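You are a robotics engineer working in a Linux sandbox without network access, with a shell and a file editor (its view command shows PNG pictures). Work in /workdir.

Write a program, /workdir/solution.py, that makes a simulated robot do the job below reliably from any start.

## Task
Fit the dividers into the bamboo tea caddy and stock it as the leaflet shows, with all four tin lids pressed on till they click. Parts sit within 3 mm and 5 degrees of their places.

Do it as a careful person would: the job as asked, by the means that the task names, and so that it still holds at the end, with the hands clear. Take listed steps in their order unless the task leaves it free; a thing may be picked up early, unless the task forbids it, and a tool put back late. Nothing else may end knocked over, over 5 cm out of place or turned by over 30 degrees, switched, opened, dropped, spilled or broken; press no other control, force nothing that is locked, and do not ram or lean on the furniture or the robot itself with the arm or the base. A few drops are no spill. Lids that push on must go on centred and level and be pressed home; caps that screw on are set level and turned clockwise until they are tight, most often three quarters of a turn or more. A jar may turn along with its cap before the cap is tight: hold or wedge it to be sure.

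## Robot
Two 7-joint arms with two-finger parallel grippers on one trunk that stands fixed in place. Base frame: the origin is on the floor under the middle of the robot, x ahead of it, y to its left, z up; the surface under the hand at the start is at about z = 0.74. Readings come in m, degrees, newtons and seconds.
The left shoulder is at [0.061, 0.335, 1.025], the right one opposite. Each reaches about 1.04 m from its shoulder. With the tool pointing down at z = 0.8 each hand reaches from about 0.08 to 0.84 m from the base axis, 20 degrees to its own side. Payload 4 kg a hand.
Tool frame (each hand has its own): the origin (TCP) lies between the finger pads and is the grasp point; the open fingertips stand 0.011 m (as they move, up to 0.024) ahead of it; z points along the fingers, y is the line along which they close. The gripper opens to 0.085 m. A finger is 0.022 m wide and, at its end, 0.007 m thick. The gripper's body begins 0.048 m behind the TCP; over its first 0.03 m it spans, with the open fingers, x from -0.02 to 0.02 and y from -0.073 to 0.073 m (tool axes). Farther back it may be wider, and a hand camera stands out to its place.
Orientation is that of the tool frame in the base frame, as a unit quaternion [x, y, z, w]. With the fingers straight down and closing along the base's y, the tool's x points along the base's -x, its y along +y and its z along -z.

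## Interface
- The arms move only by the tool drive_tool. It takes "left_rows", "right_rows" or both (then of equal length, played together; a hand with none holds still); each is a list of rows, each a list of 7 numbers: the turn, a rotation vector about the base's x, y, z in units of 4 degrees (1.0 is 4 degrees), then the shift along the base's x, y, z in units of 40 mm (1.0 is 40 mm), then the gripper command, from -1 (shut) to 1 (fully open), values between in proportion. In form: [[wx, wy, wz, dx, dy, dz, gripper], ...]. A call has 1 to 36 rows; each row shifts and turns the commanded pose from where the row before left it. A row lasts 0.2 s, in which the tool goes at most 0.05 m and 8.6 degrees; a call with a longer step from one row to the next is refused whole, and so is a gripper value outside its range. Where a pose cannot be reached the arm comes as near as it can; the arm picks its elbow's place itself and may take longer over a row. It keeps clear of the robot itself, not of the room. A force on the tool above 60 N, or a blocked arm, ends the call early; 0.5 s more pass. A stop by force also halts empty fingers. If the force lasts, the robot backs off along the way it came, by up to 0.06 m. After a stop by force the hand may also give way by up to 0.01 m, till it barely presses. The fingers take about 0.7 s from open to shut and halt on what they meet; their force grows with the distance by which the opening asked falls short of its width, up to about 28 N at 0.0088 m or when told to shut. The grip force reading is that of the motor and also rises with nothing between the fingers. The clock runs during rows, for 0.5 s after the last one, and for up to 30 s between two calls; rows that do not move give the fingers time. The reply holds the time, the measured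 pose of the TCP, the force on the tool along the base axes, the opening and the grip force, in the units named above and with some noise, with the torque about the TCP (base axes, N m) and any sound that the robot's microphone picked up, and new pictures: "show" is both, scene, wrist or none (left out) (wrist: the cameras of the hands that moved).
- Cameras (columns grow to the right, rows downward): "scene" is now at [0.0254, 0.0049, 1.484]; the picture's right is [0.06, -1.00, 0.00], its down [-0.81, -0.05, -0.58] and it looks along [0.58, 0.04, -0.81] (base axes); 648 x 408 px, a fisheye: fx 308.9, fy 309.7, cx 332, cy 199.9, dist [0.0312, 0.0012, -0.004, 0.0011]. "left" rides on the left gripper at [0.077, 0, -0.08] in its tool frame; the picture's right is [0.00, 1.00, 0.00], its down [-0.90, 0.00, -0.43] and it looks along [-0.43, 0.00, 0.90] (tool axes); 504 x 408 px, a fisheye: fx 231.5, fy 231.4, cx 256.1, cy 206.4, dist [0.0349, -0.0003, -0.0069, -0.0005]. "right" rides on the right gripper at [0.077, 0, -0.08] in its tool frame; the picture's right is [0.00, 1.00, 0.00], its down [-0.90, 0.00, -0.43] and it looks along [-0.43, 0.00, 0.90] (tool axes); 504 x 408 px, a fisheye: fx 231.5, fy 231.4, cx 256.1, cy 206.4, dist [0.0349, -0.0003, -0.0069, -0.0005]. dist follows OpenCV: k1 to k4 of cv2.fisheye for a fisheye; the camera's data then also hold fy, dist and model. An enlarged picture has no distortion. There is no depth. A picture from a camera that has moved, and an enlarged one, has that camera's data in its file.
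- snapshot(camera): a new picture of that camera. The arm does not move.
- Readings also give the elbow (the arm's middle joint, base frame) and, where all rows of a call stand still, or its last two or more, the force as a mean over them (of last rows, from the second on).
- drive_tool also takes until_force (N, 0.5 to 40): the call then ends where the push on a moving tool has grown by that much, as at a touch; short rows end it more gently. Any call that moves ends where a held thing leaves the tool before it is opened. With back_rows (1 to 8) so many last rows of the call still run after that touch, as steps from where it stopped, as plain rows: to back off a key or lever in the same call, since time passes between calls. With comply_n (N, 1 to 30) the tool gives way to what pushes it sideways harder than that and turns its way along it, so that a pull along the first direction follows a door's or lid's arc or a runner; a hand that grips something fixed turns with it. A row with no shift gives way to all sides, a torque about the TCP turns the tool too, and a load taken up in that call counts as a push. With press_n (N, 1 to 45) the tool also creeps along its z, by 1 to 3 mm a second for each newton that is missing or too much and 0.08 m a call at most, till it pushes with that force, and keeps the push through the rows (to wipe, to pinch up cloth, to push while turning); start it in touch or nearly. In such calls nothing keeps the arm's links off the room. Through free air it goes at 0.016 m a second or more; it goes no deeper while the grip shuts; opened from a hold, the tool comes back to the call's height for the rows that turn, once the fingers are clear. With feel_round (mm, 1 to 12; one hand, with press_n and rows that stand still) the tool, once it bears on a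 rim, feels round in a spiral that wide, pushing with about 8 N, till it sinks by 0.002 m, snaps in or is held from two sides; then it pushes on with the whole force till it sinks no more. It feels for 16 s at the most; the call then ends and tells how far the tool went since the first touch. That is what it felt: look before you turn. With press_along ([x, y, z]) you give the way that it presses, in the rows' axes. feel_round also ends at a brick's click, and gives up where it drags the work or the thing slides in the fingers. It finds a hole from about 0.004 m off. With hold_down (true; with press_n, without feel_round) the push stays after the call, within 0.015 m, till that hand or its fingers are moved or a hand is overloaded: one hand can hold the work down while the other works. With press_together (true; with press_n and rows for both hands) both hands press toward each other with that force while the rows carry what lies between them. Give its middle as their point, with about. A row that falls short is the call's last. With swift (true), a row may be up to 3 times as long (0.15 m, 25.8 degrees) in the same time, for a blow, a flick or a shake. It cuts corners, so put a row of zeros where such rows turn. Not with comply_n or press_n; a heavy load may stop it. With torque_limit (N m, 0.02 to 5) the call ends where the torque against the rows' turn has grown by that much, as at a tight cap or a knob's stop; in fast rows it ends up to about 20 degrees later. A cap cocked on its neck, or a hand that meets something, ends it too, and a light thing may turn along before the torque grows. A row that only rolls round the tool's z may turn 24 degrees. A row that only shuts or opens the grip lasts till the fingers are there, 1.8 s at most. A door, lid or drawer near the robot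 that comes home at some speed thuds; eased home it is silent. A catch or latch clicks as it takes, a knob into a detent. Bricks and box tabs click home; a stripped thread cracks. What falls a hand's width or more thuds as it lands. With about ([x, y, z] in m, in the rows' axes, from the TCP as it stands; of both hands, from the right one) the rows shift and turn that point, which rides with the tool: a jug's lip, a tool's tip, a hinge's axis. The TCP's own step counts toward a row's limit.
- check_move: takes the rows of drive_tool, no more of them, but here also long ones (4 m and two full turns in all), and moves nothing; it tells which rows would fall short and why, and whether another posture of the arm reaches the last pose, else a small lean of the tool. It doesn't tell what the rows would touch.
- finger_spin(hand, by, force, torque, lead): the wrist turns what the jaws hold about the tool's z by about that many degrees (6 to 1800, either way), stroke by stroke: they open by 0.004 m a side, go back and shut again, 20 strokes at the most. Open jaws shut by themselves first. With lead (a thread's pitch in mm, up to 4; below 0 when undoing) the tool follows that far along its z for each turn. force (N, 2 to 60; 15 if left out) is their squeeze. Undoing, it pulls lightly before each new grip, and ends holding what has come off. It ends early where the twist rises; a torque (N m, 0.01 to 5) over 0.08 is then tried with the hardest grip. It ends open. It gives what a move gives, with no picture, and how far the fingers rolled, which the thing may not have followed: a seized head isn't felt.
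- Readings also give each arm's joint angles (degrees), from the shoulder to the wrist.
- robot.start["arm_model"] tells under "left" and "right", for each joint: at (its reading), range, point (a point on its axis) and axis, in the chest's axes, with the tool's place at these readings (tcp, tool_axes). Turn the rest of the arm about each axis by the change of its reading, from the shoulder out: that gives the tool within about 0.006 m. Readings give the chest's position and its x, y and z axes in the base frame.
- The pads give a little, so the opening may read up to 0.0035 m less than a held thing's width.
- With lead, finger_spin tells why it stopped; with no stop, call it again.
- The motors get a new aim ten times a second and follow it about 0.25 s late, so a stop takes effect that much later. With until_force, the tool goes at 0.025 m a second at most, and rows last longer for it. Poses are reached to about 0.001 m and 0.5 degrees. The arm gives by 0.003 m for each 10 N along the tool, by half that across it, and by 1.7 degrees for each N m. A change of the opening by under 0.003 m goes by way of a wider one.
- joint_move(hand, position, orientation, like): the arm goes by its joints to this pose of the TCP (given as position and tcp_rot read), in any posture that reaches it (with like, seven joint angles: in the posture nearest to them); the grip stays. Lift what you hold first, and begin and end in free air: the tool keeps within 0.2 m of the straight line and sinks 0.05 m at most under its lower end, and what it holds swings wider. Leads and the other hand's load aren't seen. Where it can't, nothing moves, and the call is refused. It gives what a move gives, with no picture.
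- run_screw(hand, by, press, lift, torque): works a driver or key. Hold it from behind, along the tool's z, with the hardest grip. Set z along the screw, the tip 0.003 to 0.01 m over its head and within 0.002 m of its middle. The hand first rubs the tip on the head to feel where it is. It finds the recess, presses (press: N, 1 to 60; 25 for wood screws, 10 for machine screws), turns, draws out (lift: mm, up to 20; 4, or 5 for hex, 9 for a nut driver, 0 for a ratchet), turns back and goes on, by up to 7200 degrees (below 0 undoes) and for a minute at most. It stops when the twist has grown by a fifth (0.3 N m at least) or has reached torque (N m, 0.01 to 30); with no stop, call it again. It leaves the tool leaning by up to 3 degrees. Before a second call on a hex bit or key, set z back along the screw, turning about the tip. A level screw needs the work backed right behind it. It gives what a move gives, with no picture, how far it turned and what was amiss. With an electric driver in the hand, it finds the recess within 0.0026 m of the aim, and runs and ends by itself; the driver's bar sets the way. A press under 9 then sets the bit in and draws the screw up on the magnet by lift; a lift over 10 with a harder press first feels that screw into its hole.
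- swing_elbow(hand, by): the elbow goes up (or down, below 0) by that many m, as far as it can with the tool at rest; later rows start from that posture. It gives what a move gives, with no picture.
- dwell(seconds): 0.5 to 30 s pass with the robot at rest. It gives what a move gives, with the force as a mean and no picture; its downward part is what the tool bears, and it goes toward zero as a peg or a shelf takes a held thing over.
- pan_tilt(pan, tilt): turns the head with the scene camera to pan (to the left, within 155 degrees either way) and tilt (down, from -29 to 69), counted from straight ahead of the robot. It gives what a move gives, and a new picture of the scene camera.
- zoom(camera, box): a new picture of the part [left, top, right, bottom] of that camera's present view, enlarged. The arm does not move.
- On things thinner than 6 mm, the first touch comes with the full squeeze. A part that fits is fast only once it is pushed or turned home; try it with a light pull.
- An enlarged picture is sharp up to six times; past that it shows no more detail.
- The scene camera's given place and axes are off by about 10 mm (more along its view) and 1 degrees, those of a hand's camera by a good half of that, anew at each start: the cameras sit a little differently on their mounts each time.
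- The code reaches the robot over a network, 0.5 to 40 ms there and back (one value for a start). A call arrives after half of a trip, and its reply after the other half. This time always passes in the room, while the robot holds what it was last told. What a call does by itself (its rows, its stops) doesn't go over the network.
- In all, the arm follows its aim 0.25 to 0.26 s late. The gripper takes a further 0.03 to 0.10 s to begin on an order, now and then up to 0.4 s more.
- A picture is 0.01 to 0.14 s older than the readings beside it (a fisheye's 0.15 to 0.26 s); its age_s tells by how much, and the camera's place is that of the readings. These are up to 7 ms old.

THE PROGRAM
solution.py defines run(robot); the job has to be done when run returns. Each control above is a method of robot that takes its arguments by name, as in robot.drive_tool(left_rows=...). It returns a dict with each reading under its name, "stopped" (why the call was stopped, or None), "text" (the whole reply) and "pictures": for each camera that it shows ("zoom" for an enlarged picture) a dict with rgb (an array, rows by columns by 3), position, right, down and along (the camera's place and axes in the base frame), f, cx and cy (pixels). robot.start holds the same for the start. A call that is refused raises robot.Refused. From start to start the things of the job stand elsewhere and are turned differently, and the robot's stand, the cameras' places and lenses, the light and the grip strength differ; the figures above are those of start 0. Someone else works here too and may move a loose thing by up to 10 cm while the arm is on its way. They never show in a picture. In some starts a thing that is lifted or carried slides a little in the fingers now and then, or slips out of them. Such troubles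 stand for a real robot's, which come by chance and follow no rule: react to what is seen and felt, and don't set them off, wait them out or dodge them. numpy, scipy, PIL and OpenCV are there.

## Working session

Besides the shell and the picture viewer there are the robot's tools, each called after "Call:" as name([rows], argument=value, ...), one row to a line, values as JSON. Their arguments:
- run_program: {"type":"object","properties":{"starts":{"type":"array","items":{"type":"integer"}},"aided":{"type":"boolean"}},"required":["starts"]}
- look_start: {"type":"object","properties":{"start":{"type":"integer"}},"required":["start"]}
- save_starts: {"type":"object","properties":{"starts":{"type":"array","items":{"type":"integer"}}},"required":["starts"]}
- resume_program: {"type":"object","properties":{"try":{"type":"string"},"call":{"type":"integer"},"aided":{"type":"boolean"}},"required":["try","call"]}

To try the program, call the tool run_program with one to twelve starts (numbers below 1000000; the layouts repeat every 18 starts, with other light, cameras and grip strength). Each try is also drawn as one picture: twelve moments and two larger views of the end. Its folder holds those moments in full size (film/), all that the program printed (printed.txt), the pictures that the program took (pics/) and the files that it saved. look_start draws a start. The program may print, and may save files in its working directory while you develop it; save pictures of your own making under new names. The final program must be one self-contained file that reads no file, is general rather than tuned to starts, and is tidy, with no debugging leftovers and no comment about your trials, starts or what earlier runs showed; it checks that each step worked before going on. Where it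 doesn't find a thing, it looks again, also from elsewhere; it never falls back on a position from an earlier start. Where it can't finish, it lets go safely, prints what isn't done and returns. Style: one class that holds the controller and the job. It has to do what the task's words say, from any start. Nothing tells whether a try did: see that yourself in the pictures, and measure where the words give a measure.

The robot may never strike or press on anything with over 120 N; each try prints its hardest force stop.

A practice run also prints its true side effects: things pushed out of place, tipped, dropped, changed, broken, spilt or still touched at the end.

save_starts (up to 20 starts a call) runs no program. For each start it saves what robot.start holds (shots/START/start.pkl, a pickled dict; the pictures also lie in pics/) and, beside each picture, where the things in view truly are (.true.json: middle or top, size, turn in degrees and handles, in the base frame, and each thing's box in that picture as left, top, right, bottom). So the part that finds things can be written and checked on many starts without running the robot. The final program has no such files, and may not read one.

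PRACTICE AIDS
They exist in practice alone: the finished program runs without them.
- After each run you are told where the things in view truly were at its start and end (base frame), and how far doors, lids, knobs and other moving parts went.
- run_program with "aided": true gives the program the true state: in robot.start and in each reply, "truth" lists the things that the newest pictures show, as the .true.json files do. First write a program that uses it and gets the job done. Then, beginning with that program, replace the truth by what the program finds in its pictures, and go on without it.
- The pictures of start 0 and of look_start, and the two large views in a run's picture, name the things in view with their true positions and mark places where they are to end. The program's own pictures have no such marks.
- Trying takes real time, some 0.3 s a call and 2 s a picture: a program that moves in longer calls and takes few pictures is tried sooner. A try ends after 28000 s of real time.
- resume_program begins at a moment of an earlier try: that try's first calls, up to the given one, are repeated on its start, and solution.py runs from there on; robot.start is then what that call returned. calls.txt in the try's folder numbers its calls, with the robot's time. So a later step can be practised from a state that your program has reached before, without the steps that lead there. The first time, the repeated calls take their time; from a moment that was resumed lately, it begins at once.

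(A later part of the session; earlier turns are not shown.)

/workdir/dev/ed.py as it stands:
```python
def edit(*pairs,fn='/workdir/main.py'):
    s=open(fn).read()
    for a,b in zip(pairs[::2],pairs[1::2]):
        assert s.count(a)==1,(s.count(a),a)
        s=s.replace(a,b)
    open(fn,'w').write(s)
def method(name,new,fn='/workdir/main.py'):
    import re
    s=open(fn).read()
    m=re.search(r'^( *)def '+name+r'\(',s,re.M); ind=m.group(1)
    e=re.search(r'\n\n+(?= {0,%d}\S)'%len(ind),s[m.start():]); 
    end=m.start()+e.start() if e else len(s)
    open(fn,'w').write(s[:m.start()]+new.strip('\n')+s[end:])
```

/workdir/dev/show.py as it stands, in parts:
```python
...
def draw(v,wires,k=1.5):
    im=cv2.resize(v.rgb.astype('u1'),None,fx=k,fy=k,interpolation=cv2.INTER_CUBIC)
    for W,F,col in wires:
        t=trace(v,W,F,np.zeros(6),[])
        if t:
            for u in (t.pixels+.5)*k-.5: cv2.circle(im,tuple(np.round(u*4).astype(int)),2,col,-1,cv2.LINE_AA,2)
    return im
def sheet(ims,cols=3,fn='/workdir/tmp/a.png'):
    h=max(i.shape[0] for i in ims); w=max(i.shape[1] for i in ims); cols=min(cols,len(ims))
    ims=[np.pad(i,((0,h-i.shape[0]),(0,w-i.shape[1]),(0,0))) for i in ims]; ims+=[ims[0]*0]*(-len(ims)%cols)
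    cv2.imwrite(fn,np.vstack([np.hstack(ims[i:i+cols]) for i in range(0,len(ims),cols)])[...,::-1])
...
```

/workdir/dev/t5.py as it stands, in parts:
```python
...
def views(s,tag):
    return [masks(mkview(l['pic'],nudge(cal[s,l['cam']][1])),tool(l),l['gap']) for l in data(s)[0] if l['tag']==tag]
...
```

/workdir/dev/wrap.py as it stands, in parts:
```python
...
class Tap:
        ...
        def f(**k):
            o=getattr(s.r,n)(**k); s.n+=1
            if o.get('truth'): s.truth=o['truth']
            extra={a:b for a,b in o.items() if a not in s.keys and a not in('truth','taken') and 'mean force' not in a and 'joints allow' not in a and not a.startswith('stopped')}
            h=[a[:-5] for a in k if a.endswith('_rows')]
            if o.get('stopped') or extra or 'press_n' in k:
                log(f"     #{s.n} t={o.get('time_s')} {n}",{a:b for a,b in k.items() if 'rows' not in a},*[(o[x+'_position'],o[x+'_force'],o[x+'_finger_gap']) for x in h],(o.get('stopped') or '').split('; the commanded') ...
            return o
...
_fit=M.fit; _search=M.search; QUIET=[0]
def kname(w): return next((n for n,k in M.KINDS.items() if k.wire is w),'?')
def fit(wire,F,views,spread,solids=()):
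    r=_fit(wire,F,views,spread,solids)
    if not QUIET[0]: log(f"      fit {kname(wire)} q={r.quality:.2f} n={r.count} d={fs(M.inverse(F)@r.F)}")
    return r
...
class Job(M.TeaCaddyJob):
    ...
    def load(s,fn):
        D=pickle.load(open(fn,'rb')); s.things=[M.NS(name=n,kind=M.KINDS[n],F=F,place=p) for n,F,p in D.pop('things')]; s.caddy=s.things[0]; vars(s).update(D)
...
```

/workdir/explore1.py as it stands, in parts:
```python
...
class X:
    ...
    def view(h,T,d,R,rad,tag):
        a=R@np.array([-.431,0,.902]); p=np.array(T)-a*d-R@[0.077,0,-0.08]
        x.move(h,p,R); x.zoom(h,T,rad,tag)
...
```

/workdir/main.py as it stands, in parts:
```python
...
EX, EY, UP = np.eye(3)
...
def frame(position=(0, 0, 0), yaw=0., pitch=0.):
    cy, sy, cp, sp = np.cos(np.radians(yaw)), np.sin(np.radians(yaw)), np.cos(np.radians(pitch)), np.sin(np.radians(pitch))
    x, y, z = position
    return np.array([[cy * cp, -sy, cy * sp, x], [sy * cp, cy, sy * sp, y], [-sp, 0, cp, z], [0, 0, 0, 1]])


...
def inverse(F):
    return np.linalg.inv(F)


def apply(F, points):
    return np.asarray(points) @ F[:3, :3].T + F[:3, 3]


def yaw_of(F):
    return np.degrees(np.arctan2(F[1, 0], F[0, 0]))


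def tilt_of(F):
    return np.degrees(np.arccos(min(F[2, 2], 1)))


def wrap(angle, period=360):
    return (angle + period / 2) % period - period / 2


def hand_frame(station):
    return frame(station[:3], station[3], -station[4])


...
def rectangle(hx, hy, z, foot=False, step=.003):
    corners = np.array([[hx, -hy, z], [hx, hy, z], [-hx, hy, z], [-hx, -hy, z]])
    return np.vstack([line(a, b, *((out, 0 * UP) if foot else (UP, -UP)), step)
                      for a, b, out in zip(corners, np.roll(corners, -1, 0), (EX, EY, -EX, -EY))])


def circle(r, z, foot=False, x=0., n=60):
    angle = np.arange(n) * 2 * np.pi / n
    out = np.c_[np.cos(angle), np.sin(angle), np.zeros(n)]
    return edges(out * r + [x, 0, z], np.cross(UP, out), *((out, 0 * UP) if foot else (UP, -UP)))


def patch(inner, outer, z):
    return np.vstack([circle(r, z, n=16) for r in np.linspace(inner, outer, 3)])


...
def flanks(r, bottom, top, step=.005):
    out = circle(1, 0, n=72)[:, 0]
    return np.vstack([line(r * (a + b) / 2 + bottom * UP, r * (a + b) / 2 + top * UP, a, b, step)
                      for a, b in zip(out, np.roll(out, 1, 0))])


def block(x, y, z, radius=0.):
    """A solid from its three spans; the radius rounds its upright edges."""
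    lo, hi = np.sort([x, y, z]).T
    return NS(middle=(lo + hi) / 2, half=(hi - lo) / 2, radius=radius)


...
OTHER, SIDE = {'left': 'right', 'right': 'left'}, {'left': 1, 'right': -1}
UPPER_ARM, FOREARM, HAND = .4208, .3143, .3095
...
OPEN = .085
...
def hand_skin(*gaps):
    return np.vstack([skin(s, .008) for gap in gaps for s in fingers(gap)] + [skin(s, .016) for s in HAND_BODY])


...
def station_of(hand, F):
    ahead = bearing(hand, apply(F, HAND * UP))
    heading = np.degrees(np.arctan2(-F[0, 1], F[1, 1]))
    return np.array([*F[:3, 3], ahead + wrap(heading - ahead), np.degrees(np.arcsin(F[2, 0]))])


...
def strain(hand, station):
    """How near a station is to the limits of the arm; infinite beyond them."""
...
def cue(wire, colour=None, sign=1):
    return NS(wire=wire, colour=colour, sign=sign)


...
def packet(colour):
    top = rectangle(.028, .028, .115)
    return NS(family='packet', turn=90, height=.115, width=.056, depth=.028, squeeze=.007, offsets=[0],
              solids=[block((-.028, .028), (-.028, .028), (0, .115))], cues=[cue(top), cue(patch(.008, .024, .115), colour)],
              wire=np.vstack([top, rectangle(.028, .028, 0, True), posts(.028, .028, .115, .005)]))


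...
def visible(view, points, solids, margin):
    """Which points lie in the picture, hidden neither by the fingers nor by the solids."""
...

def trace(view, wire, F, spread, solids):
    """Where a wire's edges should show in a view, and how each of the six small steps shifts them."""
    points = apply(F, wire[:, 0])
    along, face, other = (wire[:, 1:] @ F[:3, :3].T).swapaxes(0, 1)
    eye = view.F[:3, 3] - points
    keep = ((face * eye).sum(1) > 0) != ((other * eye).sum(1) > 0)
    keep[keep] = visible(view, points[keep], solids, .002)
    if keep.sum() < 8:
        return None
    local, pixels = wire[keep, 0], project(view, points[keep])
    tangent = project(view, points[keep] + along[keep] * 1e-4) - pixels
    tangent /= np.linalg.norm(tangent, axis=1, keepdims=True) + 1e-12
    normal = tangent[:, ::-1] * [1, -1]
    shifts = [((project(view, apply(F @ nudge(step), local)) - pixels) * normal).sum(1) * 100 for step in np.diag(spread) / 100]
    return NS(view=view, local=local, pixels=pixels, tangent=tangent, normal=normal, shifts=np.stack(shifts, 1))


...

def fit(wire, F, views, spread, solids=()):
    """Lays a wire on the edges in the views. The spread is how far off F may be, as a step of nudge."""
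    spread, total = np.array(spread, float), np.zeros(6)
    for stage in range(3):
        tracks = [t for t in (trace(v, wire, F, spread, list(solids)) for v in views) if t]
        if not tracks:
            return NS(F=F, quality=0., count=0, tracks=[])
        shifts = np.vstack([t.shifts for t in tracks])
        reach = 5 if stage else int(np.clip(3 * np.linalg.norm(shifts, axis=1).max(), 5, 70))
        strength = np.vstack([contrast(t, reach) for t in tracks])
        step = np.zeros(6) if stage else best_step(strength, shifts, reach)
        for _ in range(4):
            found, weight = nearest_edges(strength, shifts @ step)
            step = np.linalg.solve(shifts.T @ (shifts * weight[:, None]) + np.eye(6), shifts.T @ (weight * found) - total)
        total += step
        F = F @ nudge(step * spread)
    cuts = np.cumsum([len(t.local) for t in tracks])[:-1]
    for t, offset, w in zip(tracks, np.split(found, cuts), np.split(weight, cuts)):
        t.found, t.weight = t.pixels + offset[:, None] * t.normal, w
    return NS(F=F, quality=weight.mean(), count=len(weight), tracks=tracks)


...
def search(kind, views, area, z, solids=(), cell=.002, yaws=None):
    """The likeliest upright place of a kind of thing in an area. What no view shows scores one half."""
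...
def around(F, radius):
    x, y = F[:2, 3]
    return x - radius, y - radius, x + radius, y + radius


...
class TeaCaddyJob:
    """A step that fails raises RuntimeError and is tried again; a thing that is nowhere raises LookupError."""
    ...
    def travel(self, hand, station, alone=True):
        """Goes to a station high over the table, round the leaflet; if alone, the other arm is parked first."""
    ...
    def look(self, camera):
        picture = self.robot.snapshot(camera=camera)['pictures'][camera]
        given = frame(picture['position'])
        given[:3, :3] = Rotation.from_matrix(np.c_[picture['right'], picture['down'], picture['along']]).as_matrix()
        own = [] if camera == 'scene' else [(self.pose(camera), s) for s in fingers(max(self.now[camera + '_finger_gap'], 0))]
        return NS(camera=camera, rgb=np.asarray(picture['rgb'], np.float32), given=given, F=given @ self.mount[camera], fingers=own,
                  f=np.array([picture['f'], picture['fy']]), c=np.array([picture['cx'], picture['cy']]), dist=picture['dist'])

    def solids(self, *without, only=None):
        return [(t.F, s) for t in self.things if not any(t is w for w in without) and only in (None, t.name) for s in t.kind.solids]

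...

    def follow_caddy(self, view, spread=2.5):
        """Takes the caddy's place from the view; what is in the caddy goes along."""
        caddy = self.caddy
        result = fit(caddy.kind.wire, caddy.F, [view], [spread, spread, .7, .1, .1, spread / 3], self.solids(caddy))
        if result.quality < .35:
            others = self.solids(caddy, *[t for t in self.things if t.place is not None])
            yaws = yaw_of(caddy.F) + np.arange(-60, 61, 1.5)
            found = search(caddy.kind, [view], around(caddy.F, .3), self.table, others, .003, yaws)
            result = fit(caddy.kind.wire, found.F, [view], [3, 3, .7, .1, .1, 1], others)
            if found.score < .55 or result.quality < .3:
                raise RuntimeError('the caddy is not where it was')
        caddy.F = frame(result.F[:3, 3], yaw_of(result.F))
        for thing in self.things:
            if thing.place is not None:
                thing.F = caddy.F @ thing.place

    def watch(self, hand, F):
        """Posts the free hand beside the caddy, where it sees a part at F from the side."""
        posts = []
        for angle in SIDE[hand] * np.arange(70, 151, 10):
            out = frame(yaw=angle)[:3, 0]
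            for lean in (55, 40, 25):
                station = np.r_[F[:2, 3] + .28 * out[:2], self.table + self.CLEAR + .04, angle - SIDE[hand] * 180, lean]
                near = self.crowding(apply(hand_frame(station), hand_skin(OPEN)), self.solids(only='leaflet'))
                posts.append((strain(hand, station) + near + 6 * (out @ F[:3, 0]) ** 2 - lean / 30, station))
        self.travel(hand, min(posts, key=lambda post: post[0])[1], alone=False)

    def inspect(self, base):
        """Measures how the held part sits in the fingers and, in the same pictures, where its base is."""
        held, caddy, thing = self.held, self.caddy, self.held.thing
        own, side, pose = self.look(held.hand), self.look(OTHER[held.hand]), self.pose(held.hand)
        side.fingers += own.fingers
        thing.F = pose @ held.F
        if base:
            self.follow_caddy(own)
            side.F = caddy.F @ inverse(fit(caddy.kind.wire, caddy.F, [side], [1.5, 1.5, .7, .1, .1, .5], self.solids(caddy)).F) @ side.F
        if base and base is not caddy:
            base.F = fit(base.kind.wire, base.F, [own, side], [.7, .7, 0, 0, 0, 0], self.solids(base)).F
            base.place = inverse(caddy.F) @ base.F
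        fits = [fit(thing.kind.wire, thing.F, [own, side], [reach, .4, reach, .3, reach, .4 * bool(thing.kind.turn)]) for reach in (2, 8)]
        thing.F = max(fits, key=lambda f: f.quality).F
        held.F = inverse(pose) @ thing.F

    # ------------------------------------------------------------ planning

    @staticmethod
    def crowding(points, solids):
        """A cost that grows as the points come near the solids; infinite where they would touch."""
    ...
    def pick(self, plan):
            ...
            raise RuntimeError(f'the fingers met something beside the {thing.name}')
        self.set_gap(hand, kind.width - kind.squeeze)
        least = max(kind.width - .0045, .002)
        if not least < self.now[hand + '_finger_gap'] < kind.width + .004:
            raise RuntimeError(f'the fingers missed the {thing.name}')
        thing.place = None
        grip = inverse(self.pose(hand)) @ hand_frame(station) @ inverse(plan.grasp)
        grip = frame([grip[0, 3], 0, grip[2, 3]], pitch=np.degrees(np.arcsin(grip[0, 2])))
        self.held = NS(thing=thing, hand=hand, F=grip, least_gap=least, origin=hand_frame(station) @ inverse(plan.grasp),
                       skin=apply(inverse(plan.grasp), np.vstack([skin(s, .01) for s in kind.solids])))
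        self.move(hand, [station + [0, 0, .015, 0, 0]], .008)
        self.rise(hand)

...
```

View /workdir/tmp/a.png

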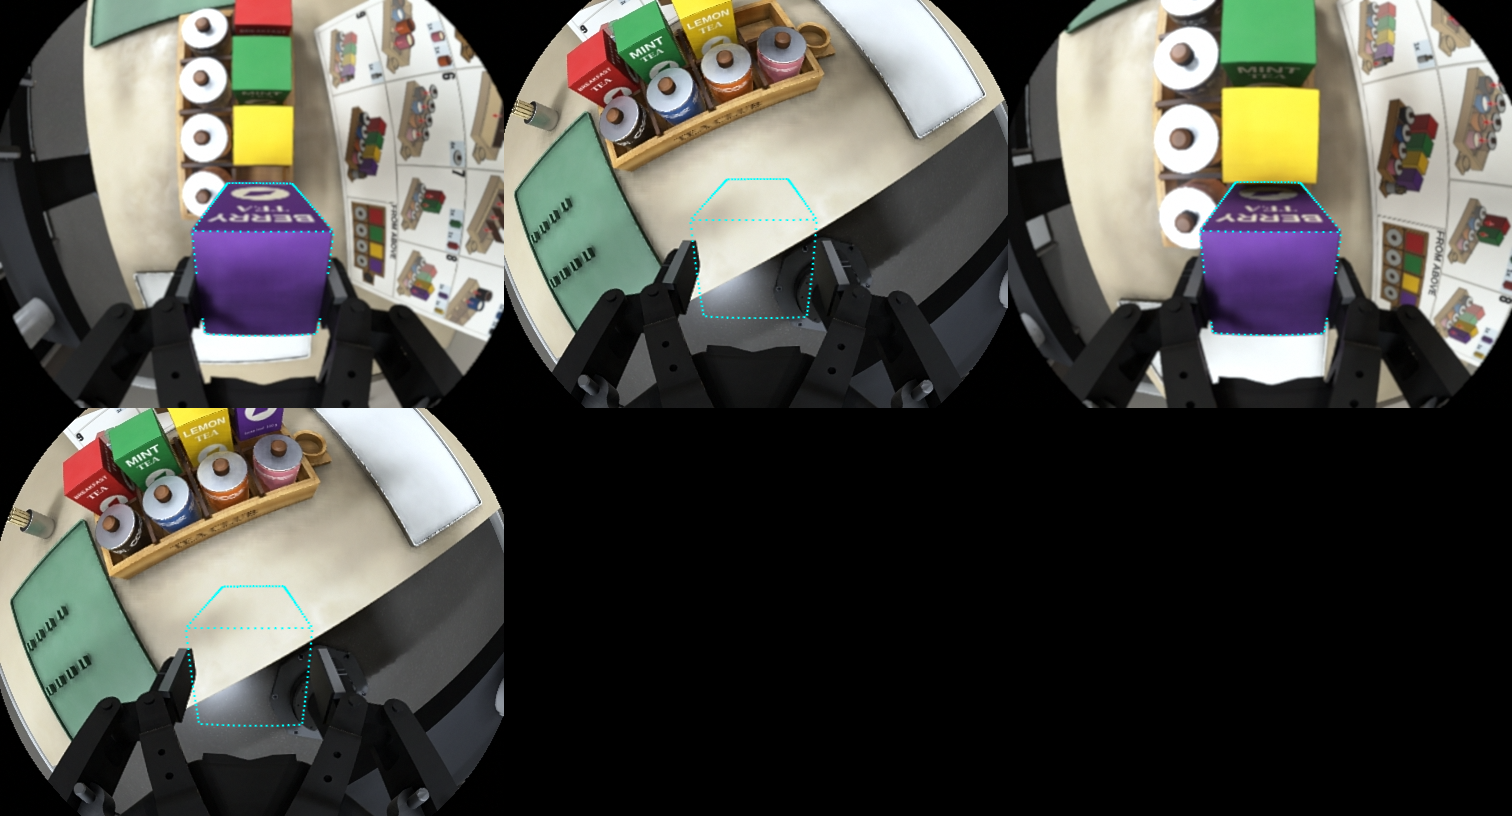

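```bash
cd /workdir && awk '/^== stirrer/{p=1} p' runs/015_start13/dev.txt | grep -v "look #" | cut -c1-150 | head -24; awk '/^== green packet/{p=1} p' runs/015_start13/dev.txt | grep  "held\|touch\|pick " | cut -c1-150 | head -8;  awk '/^== stirrer/{p=1} p' runs/015_start13/dev.txt | grep "look #" | head -6 | cut -c1-30
```

```text
== stirrer pot #490 t=965.7 real 1114 cpu 98
  pick stirrer pot right cost 0.0 room 0.02 from [ 0.412  0.186  0.805 60.     0.   ] (0.0) to [ 0.564 -0.142  0.812 73.385  0.   ] (0.0)
      fit stirrer pot q=0.53 n=139 d=[-0.1 -0.7 -0.6 | 0.0 0.0 0.0]
      fit stirrer pot q=0.54 n=139 d=[0.1 -0.3 -0.4 | 0.0 0.0 0.0]
  picked 0.0396 20.8 [-0.3, -0.7, -0.7]
      fit caddy q=0.74 n=41 d=[-0.1 0.3 -0.1 | -0.1 0.0 0.0]
      fit caddy q=0.89 n=135 d=[0.2 -0.1 0.1 | 0.1 -0.0 0.0]
      fit stirrer pot q=0.56 n=128 d=[-1.2 0.1 -0.1 | 0.0 -0.0 -0.2]
      fit stirrer pot q=0.56 n=128 d=[-1.2 0.1 0.1 | 0.0 0.0 0.1]
    held [-1.0 0.1 -64.4 | 0.0 0.2 0.1] TRUE-err [-0.7 -2.  -0.3] yaw 0.0 tilt 0 caddy TRUE-err [-0.2 -1.  -0.9] yaw -0.7 tilt 0
      fit caddy q=0.62 n=14 d=[0.1 3.8 -0.2 | 0.6 0.0 -0.0]
      fit caddy q=0.87 n=155 d=[0.1 -3.9 0.1 | -0.4 0.0 0.0]
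      fit stirrer pot q=0.47 n=163 d=[0.8 -0.2 0.2 | -0.0 -0.0 -0.1]
      fit stirrer pot q=0.47 n=163 d=[0.8 -0.2 0.1 | 0.0 -0.1 -0.0]
    held [-0.2 -0.1 -64.3 | -0.0 0.1 0.0] TRUE-err [-0.5 -1.4  0.3] yaw 0.0 tilt 0 caddy TRUE-err [ 4.  -1.2 -1. ] yaw -0.1 tilt 0
     #508 t=1002.2 drive_tool {'until_force': 5} ([0.5695, -0.1414, 0.8302], [-0.5, 0.0, 0.1], 0.0396) stopped in row 10 (right hand): touch 
      fit caddy q=0.38 n=14 d=[-5.1 1.2 -0.2 | -0.0 0.0 0.0]
      fit caddy q=0.83 n=173 d=[5.2 -5.0 0.3 | -0.4 0.0 0.0]
      fit stirrer pot q=0.44 n=160 d=[-0.1 0.1 0.2 | 0.0 -0.0 -0.0]
      fit stirrer pot q=0.45 n=160 d=[-0.0 0.1 0.1 | 0.0 -0.1 -0.0]
    held [-0.3 -0.0 -64.2 | -0.0 0.0 -0.0] TRUE-err [-0.2 -1.   0. ] yaw 0.0 tilt 0 caddy TRUE-err [ 5.2  3.9 -1.2] yaw -0.1 tilt 0
     #513 t=1008.4 drive_tool {'until_force': 5} ([0.5714, -0.1364, 0.83], [0.4, -0.7, 0.3], 0.0396) stopped in row 10 (right hand): touch 
      fit caddy q=0.50 n=19 d=[0.6 0.0 0.0 | -0.6 -0.0 0.0]
      fit caddy q=0.84 n=170 d=[4.6 -5.0 0.2 | 0.1 -0.0 0.0]
  pick green packet right cost 2.0 room 0.02 from [ 0.859 -0.277  0.849 20.849 20.   ] (0.9) to [ 0.604  0.061  0.858 88.305 20.   ] (0.0)
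    held [-33.6 0.1 -104.9 | -0.2 20.0 0.1] TRUE-err [ 0.5 -1.5 -2.5] yaw 0.4 tilt 0 caddy TRUE-err [-0.3 -0.2 -0.1] yaw -0.3 tilt 0
    held [-51.1 0.3 -102.9 | -0.2 28.0 0.2] TRUE-err [ -0.4 -10.7  -6.4] yaw -0.2 tilt 0 caddy TRUE-err [-1.  -0.3 -0.1] yaw -0.7 tilt 0
     #388 t=785.6 drive_tool {'until_force': 5} ([0.6037, 0.0623, 0.896], [-0.8, -2.2, 0.1], 0.0551) stopped in row 6 (right hand): touch 
    held [-50.8 0.3 -102.4 | -0.5 28.2 0.0] TRUE-err [-0.8 -9.5 -7.8] yaw -0.7 tilt 8 caddy TRUE-err [-1.  -1.7 -0.2] yaw -0.8 tilt 0
     #393 t=790.6 drive_tool {'until_force': 5} ([0.6039, 0.0612, 0.8957], [-0.2, -0.7, -0.3], 0.0551) stopped in row 7 (right hand): touch 
    held [-50.4 0.3 -102.4 | -0.5 28.0 0.1] TRUE-err [ 0.3 -9.1 -7.3] yaw -0.8 tilt 8 caddy TRUE-err [-1.1 -1.4 -0.1] yaw -0.8 tilt 0
     #398 t=795.5 drive_tool {'until_force': 5} ([0.6047, 0.0609, 0.8956], [0.6, 1.2, -0.3], 0.0551) stopped in row 6 (right hand): touch 
    look #493 right land [1.0 
    look #495 right land [0.7 
    look #502 right land [0.0 
    look #503 left land [0.1 1
    look #505 right land [-1.0
    look #506 left land [0.0 1
```

```bash
cd /workdir && cat > tmp/e.py <<'EOF'
import sys; sys.path.insert(0,'dev')
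from ed import *
edit("def trace(view, wire, F, spread, solids):","def trace(view, wire, F, spread, solids, margin):",
"visible(view, points[keep], solids, .002)","visible(view, points[keep], solids, margin)",
"def fit(wire, F, views, spread, solids=()):","def fit(wire, F, views, spread, solids=(), margin=.002):",
"trace(v, wire, F, spread, list(solids))","trace(v, wire, F, spread, list(solids), margin)",
"def block(x, y, z, radius=0.):",'''def placed(wire, F):
    return np.concatenate([apply(F, wire[:, :1]), wire[:, 1:] @ F[:3, :3].T], 1)


def block(x, y, z, radius=0.):''',
"""    points = apply(F, wire[:, 0])
    along, face, other = (wire[:, 1:] @ F[:3, :3].T).swapaxes(0, 1)
""","""    points, along, face, other = placed(wire, F).swapaxes(0, 1)
""",
"""    top = rectangle(.028, .028, .115)
    return NS(family='packet', turn=90, height=.115,""","""    top = rectangle(.028, .028, .114)
    return NS(family='packet', turn=90, height=.114,""",
"(0, .115))], cues=[cue(top), cue(patch(.008, .024, .115), colour)]","(0, .114))], cues=[cue(top), cue(patch(.008, .024, .114), colour)]",
"posts(.028, .028, .115, .005)","posts(.028, .028, .114, .005)",
)
method('follow_caddy','''
    def fit_caddy(self, view, spread):
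        """Lays the caddy's rim, together with the top edges of what is in it, on a view."""
        caddy = self.caddy
        wire = np.vstack([caddy.kind.wire, *[placed(t.kind.cues[0].wire, t.place) for t in self.things if t.place is not None]])
        held = [(self.held.thing.F, s) for s in self.held.thing.kind.solids] if self.held else []
        result = fit(wire, caddy.F, [view], [spread, spread, .7, .1, .1, spread / 3], self.solids() + held, margin=-.001)
        return result

    def move_caddy(self, F):
        self.caddy.F = frame(F[:3, 3], yaw_of(F))
        for thing in self.things:
            if thing.place is not None:
                thing.F = self.caddy.F @ thing.place

    def follow_caddy(self, *views):
        """Takes the caddy's place from the first view; the others help if it has to be searched for."""
        caddy, result = self.caddy, self.fit_caddy(views[0], 2)
        if result.quality < .35:
            before, others = caddy.F, self.solids(caddy, *[t for t in self.things if t.place is not None])
            self.move_caddy(search(caddy.kind, views, around(before, .3), self.table, others, .003, yaw_of(before) + np.arange(-60, 61, 1.5)).F)
            result = self.fit_caddy(views[0], 3)
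            if result.quality < .35:
                self.move_caddy(before)
                raise RuntimeError('the caddy is not where it was')
        self.move_caddy(result.F)
''')
edit('''        held = [(self.held.thing.F, s) for s in self.held.thing.kind.solids] if self.held else []
        result = fit(wire, caddy.F, [view], [spread, spread, .7, .1, .1, spread / 3], self.solids() + held, margin=-.001)
        return result
''','''        return fit(wire, caddy.F, [view], [spread, spread, .7, .1, .1, spread / 3], self.solids(), margin=-.001)
''')
method('inspect','''
    def inspect(self, base):
        """Measures how the held part sits in the fingers and, in the same pictures, where its base is."""
        held, caddy, thing = self.held, self.caddy, self.held.thing
        own, side, pose = self.look(held.hand), self.look(OTHER[held.hand]), self.pose(held.hand)
        side.fingers += own.fingers
        thing.F = pose @ held.F
        if base:
            self.follow_caddy(own, side)
            side.F = caddy.F @ inverse(self.fit_caddy(side, 1.5).F) @ side.F
        if base and base is not caddy:
            base.F = fit(base.kind.wire, base.F, [own, side], [.7, .7, 0, 0, 0, 0], self.solids(base)).F
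            base.place = inverse(caddy.F) @ base.F
        upright, turn = frame(thing.F[:3, 3], yaw_of(thing.F)), .4 * bool(thing.kind.turn)
        fits = [fit(thing.kind.wire, pose @ F, [own, side], [reach, .4, 1.5 * reach, .3, reach, turn], self.solids(thing))
                for F in (held.gripped, held.F) for reach in (1.5, 7)]
        thing.F = max(fits, key=lambda f: f.quality).F
        held.F = inverse(pose) @ thing.F
''')
edit("        upright, turn = frame(thing.F[:3, 3], yaw_of(thing.F)), .4 * bool(thing.kind.turn)\n","        turn = .4 * bool(thing.kind.turn)\n",
"F=grip, least_gap","F=grip, gripped=grip, least_gap")
method('watch','''
    def watch(self, hand, F):
        """Posts the free hand beside the other one, where it sees a part on its way to F from the side."""
        posts, axis = [], np.outer(np.linspace(0, HAND, 8), UP)
        busy = np.vstack([apply(G, axis) for G in (self.pose(OTHER[hand]), F @ inverse(self.held.F))])
        for angle in SIDE[hand] * np.arange(50, 181, 10):
            out = frame(yaw=angle)[:3, 0]
            for lean in (55, 45, 35):
                station = np.r_[F[:2, 3] + .26 * out[:2], self.table + self.CLEAR + .26 - .004 * lean, angle - SIDE[hand] * 180, lean]
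                apart = np.linalg.norm(apply(hand_frame(station), axis)[:, None] - busy, axis=2).min()
                near = self.crowding(apply(hand_frame(station), hand_skin(OPEN)), self.solids(only='leaflet')) + max(.24 - apart, 0) / .01
                posts.append((strain(hand, station) + near + 5 * (out @ F[:3, 0]) ** 2 - lean / 30, station))
        self.travel(hand, min(posts, key=lambda post: post[0])[1], alone=False)
''')
edit("def fit(wire,F,views,spread,solids=()):\n    r=_fit(wire,F,views,spread,solids)","def fit(wire,F,views,spread,*a,**k):\n    r=_fit(wire,F,views,spread,*a,**k)",
"if k.wire is w),'?')","if k.wire is w),'caddy+')",fn='/workdir/dev/wrap.py')
edit("np.zeros(6),[])","np.zeros(6),[],0)",fn='/workdir/dev/show.py')
EOF
python tmp/e.py
cat > dev/tinspect.py <<'EOF'
"""replays inspect on saved pairs (first attempt of each step only); errors against the truth"""
import sys,glob,pickle,time,re; sys.path.insert(0,'/workdir/dev')
from show import *
import main as M
np.set_printoptions(suppress=True,linewidth=200,precision=1)
def truth(T,t):
    c=[u for u in T if t.name.split()[0] in u['name'] and t.name.split()[-1] in u['name']]
    if not c: return None
    mid=apply(t.F,[.0285,0,.022] if t.name=='caddy' else [0,0,t.kind.height/2])
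    u=min(c,key=lambda u:np.linalg.norm(u['centre']-mid)); e=(mid-u['centre'])*1e3
    return None if np.linalg.norm(e)>35 else (e,wrap(yaw_of(t.F)-u['yaw'],90),u['tilt'])
def cases(run):
    ns=[int(f[-8:-4]) for f in sorted(glob.glob(f'/workdir/runs/{run}/view*.pkl'))]
    steps=[int(f[-8:-4]) for f in sorted(glob.glob(f'/workdir/runs/{run}/state*.pkl'))]
    for a,b in zip(steps,steps[1:]+[9999]):
        P=[]
        for n in ns:
            if a<n<b and n+1 in ns and len(P)<2:
                v,D=load(run,n)
                if D.held: P.append((n,v,D,*load(run,n+1)))
        if P: yield P
def job(D):
    j=TeaCaddyJob(NS(start={})); j.things=D.things; j.caddy=j.things[0]; j.table=D.table; return j
if __name__=='__main__':
  R=[]
  for run in sys.argv[1:]:
    for P in cases(run):
        D=P[0][2]; j=job(D); name=D.held[0]
        thing=min([t for t in j.things if t.name==name and t.place is None],key=lambda t:0)
        cands=[t for t in P[0][4].things if t.name==name and t.place is None]
        j.held=NS(thing=thing,hand=P[0][1].camera,F=D.held[1],gripped=D.held[1]); out=[]; bad=False
        for n,v,D,w,E in P:
            j.look=lambda c:v if c==v.camera else w; j.pose=lambda h:D.pose
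            try: j.inspect(j.caddy)
            except RuntimeError as e: out.append(str(e)); bad=True; continue
            c=truth(E.truth,j.caddy); t=truth(E.truth,thing)
            if t and c:
                rel=t[0]-c[0]; dt=tilt_of(thing.F)-t[2]; R.append([n==P[0][0],*rel,dt]); bad|=np.hypot(*rel[:2])>2 or abs(rel[2])>2.5 or abs(dt)>2.5
                out.append(f'#{n} rel {rel} tilt {tilt_of(thing.F):.1f}/{t[2]} cad {c[0][:2]}')
        if bad: print(run,name,' | '.join(out),flush=True)
  R=np.array(R)
  for k in (1,0): print('high' if k else 'low',(R[:,0]==k).sum(),np.sqrt((R[R[:,0]==k,1:]**2).mean(0)).round(2).tolist())
EOF
(python dev/tinspect.py 015_start1 014_start5 > tmp/o1.txt &  python dev/tinspect.py 015_start7 015_start13 > tmp/o2.txt; wait); cat tmp/o1.txt tmp/o2.txt
```

```text
015_start1 purple packet #421 rel [-0.9 -2.1 -1.7] tilt 0.4/0 cad [0.2 1.2] | #424 rel [-0.1 -1.8 -2. ] tilt 0.2/0 cad [-0.   0.8]
014_start5 black tin #11 rel [ 1.  -0.6  0.9] tilt 4.5/0 cad [ 0.3 -0.4] | #14 rel [0.  0.1 1.2] tilt 0.6/4 cad [-0.1 -0.3]
high 20 [0.72, 0.86, 0.99, 1.25]
low 20 [0.66, 0.63, 1.01, 0.96]
015_start7 lid #277 rel [ 0.2 -1.2  3.1] tilt 0.5/0 cad [0.2 1.4] | #280 rel [-1.8 -0.3 -1.4] tilt 0.7/0 cad [0.  1.1]
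015_start7 lid #326 rel [-1.6 -1.5 -3.5] tilt 3.7/0 cad [1.3 1.3] | #329 rel [-0.6 -1.  -0.5] tilt 0.9/1 cad [1. 1.]
015_start7 red packet #350 rel [-2.3 -1.  -1.2] tilt 0.1/0 cad [2.1 1.1] | #353 rel [-2.2  0.  -1.6] tilt 0.7/1 cad [1.8 0.8]
015_start7 green packet #373 rel [-1.6 -1.8 -1.2] tilt 0.4/0 cad [2.7 1.4] | #376 rel [-0.8 -1.1 -1.5] tilt 0.4/0 cad [1.8 1. ]
015_start7 yellow packet #397 rel [-0.8  2.2 -1.2] tilt 0.5/0 cad [0.8 1.8] | #400 rel [-0.8  1.6 -2.1] tilt 0.7/0 cad [0.9 1.6]
015_start7 purple packet #420 rel [-0.6 -2.  -2. ] tilt 0.3/0 cad [1.7 1.3] | #423 rel [-1.  -1.7 -2.5] tilt 0.4/0 cad [1.5 1.1]
015_start7 stirrer pot #471 rel [-0.6 -2.2  0.2] tilt 0.5/0 cad [1.5 1.1] | #474 rel [-0.6 -1.5 -1.1] tilt 0.4/1 cad [1.4 0.8]
015_start13 lid #335 rel [-0.9  0.6  1.5] tilt 4.1/0 cad [ 0.1 -1. ] | #338 rel [-0.9  1.1 -0.1] tilt 2.7/4 cad [-0.3 -0.6]
015_start13 green packet #382 rel [ 1.1 -1.4 -1.9] tilt 0.8/0 cad [-0.6 -0.1] | #385 rel [  0.4 -10.5  -5.6] tilt 8.0/0 cad [-0.6 -0.1]
015_start13 yellow packet #455 rel [-0.1  2.5 -0.8] tilt 0.2/1 cad [ 0.3 -1.2] | #458 rel [-0.6  1.9 -0.9] tilt 0.3/1 cad [ 0.1 -0.6]
high 30 [0.9, 1.25, 1.42, 1.21]
low 30 [0.79, 2.12, 1.5, 1.62]
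```

```bash
cd /workdir && cat > tmp/v.py <<'EOF'
import sys; sys.path.insert(0,'/workdir/dev')
from tinspect import *
ims=[]
for n in (382,385):
    v,D=load('015_start13',n); w,E=load('015_start13',n+1); F=D.pose@D.held[1]; K=KINDS[D.held[0]]
    print([u for u in E.truth if 'green' in u['name']], apply(F,[0,0,.057]).round(4).tolist())
    ims+=[draw(u,[(K.wire,F,(255,0,255))],1.5) for u in (v,w)]
v,D=load('015_start13',390); print([u for u in D.truth if 'green' in u['name']])
sheet(ims[1:],3)
EOF
python tmp/v.py
```

```text
[{'name': 'green tea packet', 'centre': [0.604, 0.067, 0.939], 'size': [0.056, 0.056, 0.115], 'yaw': 88.0, 'tilt': 0, 'foot_top_z': [0.881, 0.996]}] [0.6044, 0.0656, 0.9364]
[{'name': 'green tea packet', 'centre': [0.605, 0.065, 0.86], 'size': [0.056, 0.056, 0.115], 'yaw': 89.0, 'tilt': 0, 'foot_top_z': [0.803, 0.918]}] [0.6049, 0.0633, 0.8577]
[{'name': 'green tea packet', 'centre': [0.604, 0.075, 0.866], 'size': [0.056, 0.056, 0.115], 'yaw': 89.0, 'tilt': 8, 'foot_top_z': [0.805, 0.927]}]
```

View /workdir/tmp/a.png

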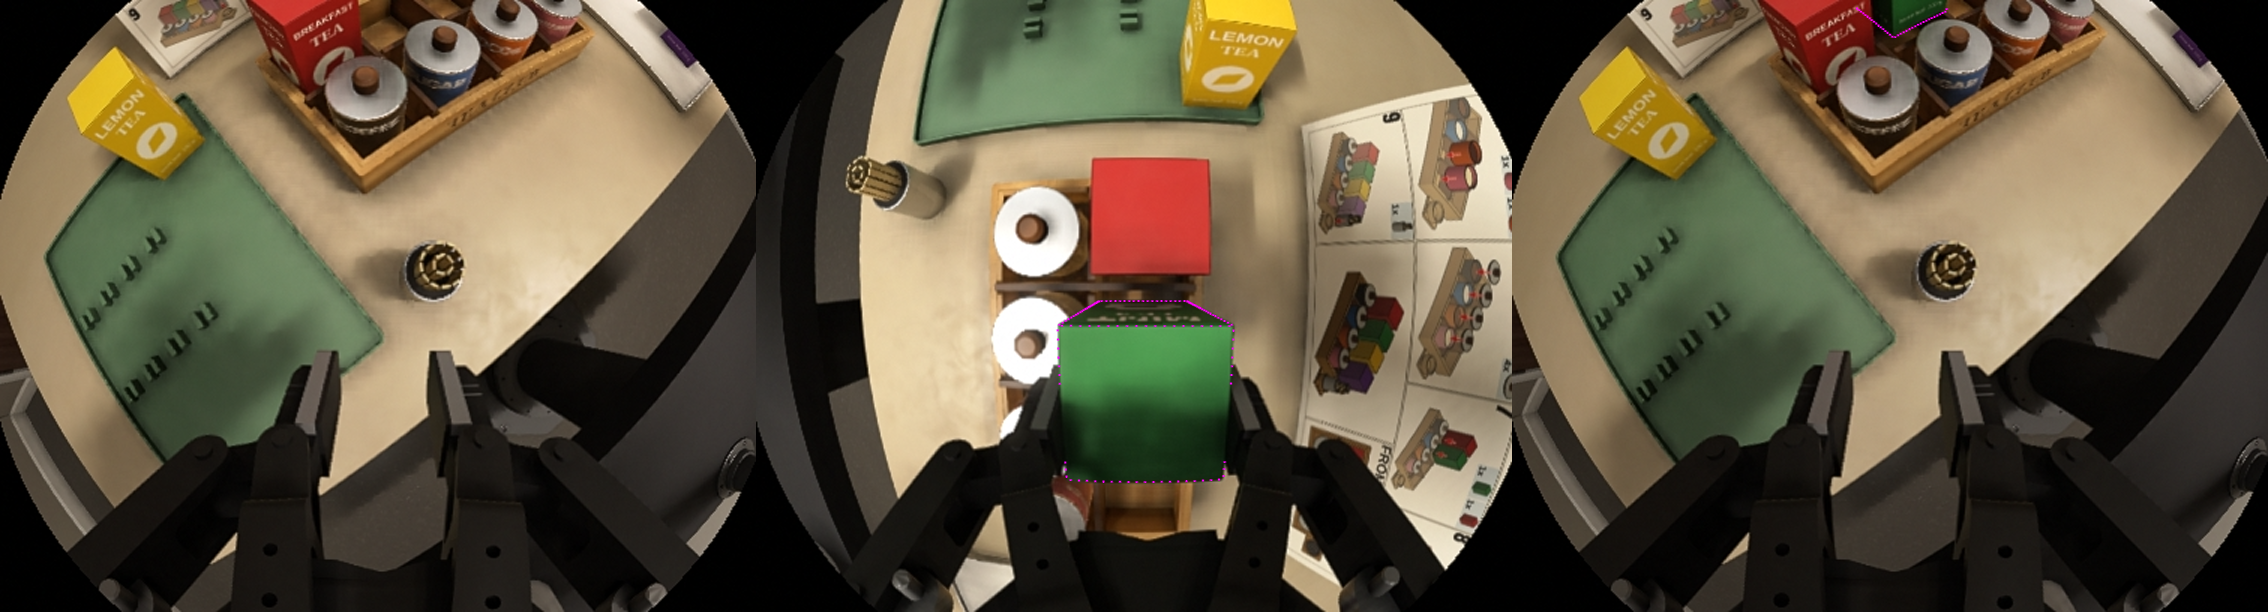

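```bash
cd /workdir && cat > tmp/e.py <<'EOF'
import sys; sys.path.insert(0,'dev')
from ed import *
edit("thing.F = max(fits, key=lambda f: f.quality).F","thing.F = max(fits, key=lambda f: f.count * (f.quality - .3)).F")
EOF
python tmp/e.py
cat > tmp/v.py <<'EOF'
import sys; sys.path.insert(0,'/workdir/dev')
from tinspect import *
np.set_printoptions(precision=2)
C=[]
for run in ('015_start1','015_start7','015_start13'):
    for P in cases(run):
        for n,v,D,w,E in P:
            if 'packet' in D.held[0] or 'pot' in D.held[0]: C.append((v,D,[u for u in E.truth if D.held[0].split()[0] in u['name']][0],[u for u in E.truth if 'caddy' in u['name']][0]))
def test(fam,W,h):
    R=[]
    for v,D,u,c in C:
        if fam not in D.held[0]: continue
        F=D.pose@D.held[1]; F[:3,3]+=u['centre']-apply(F,[0,0,h/2])
        r=fit(W,F,[v],[1.5,.4,2,.3,1.5,.4*(fam=='packet')]); G=frame(yaw=station_of(v.camera,D.pose)[3])
        R.append([*(apply(r.F,[0,0,h/2])-u['centre'])@G[:3,:3]*1e3,*(apply(r.F,[0,0,0])-u['centre']+[0,0,h/2])@G[:3,:3]*1e3,r.quality])
    return np.median(R,0),np.std(R,0)
for a in (.028,.0277,.0274):
    for h in (.115,.114):
        print(a,h,*test('packet',np.vstack([rectangle(a,a,h),rectangle(a,a,0,True),posts(a,a,h,.005)]),.115))
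for r,r2,z2,z1 in ((.02,.0195,.097,.06),(.0197,.0195,.097,.06),(.02,.02,.097,.06),(.02,.019,.097,.06),(.02,.0195,.098,.06)):
    print(r,r2,z2,*test('pot',np.vstack([circle(r2,z1),circle(.0115,z2,n=30),circle(r,0,True),flanks(r,0,z1)]),.098))
EOF
python tmp/v.py
```

```text
0.028 0.115 [-1.06 -0.22 -2.67 -1.01 -0.07 -2.66  0.69] [0.89 0.45 0.5  0.9  0.4  0.5  0.05]
0.028 0.114 [-1.05 -0.22 -1.69 -1.   -0.06 -1.69  0.69] [0.89 0.45 0.51 0.91 0.4  0.51 0.06]
0.0277 0.115 [-0.57 -0.22 -1.68 -0.58 -0.1  -1.68  0.71] [0.78 0.49 0.49 0.77 0.43 0.49 0.06]
0.0277 0.114 [-0.51 -0.23 -0.73 -0.56 -0.09 -0.73  0.7 ] [0.77 0.49 0.5  0.75 0.42 0.5  0.06]
0.0274 0.115 [-0.15 -0.21 -0.71 -0.18 -0.12 -0.7   0.71] [0.69 0.49 0.52 0.7  0.42 0.52 0.06]
0.0274 0.114 [-0.12 -0.21  0.27 -0.08 -0.1   0.28  0.7 ] [0.69 0.5  0.53 0.68 0.43 0.53 0.06]
0.02 0.0195 0.097 [-1.24 -0.34 -0.53 -1.1  -0.16 -0.53  0.53] [0.58 0.63 0.71 0.78 0.54 0.71 0.02]
0.0197 0.0195 0.097 [-0.92 -0.31 -0.2  -0.59 -0.11 -0.2   0.5 ] [0.41 0.53 0.94 0.63 0.48 0.94 0.02]
0.02 0.02 0.097 [-1.76 -0.32 -0.92 -1.25 -0.14 -0.91  0.5 ] [0.56 0.62 0.73 0.73 0.52 0.72 0.03]
0.02 0.019 0.097 [-0.52 -0.44  0.25 -0.94 -0.21  0.26  0.57] [0.39 0.54 1.   0.64 0.56 1.   0.03]
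0.02 0.0195 0.098 [-1.66 -0.44 -1.18 -1.39 -0.15 -1.18  0.54] [0.36 0.53 1.05 0.57 0.52 1.05 0.02]
```

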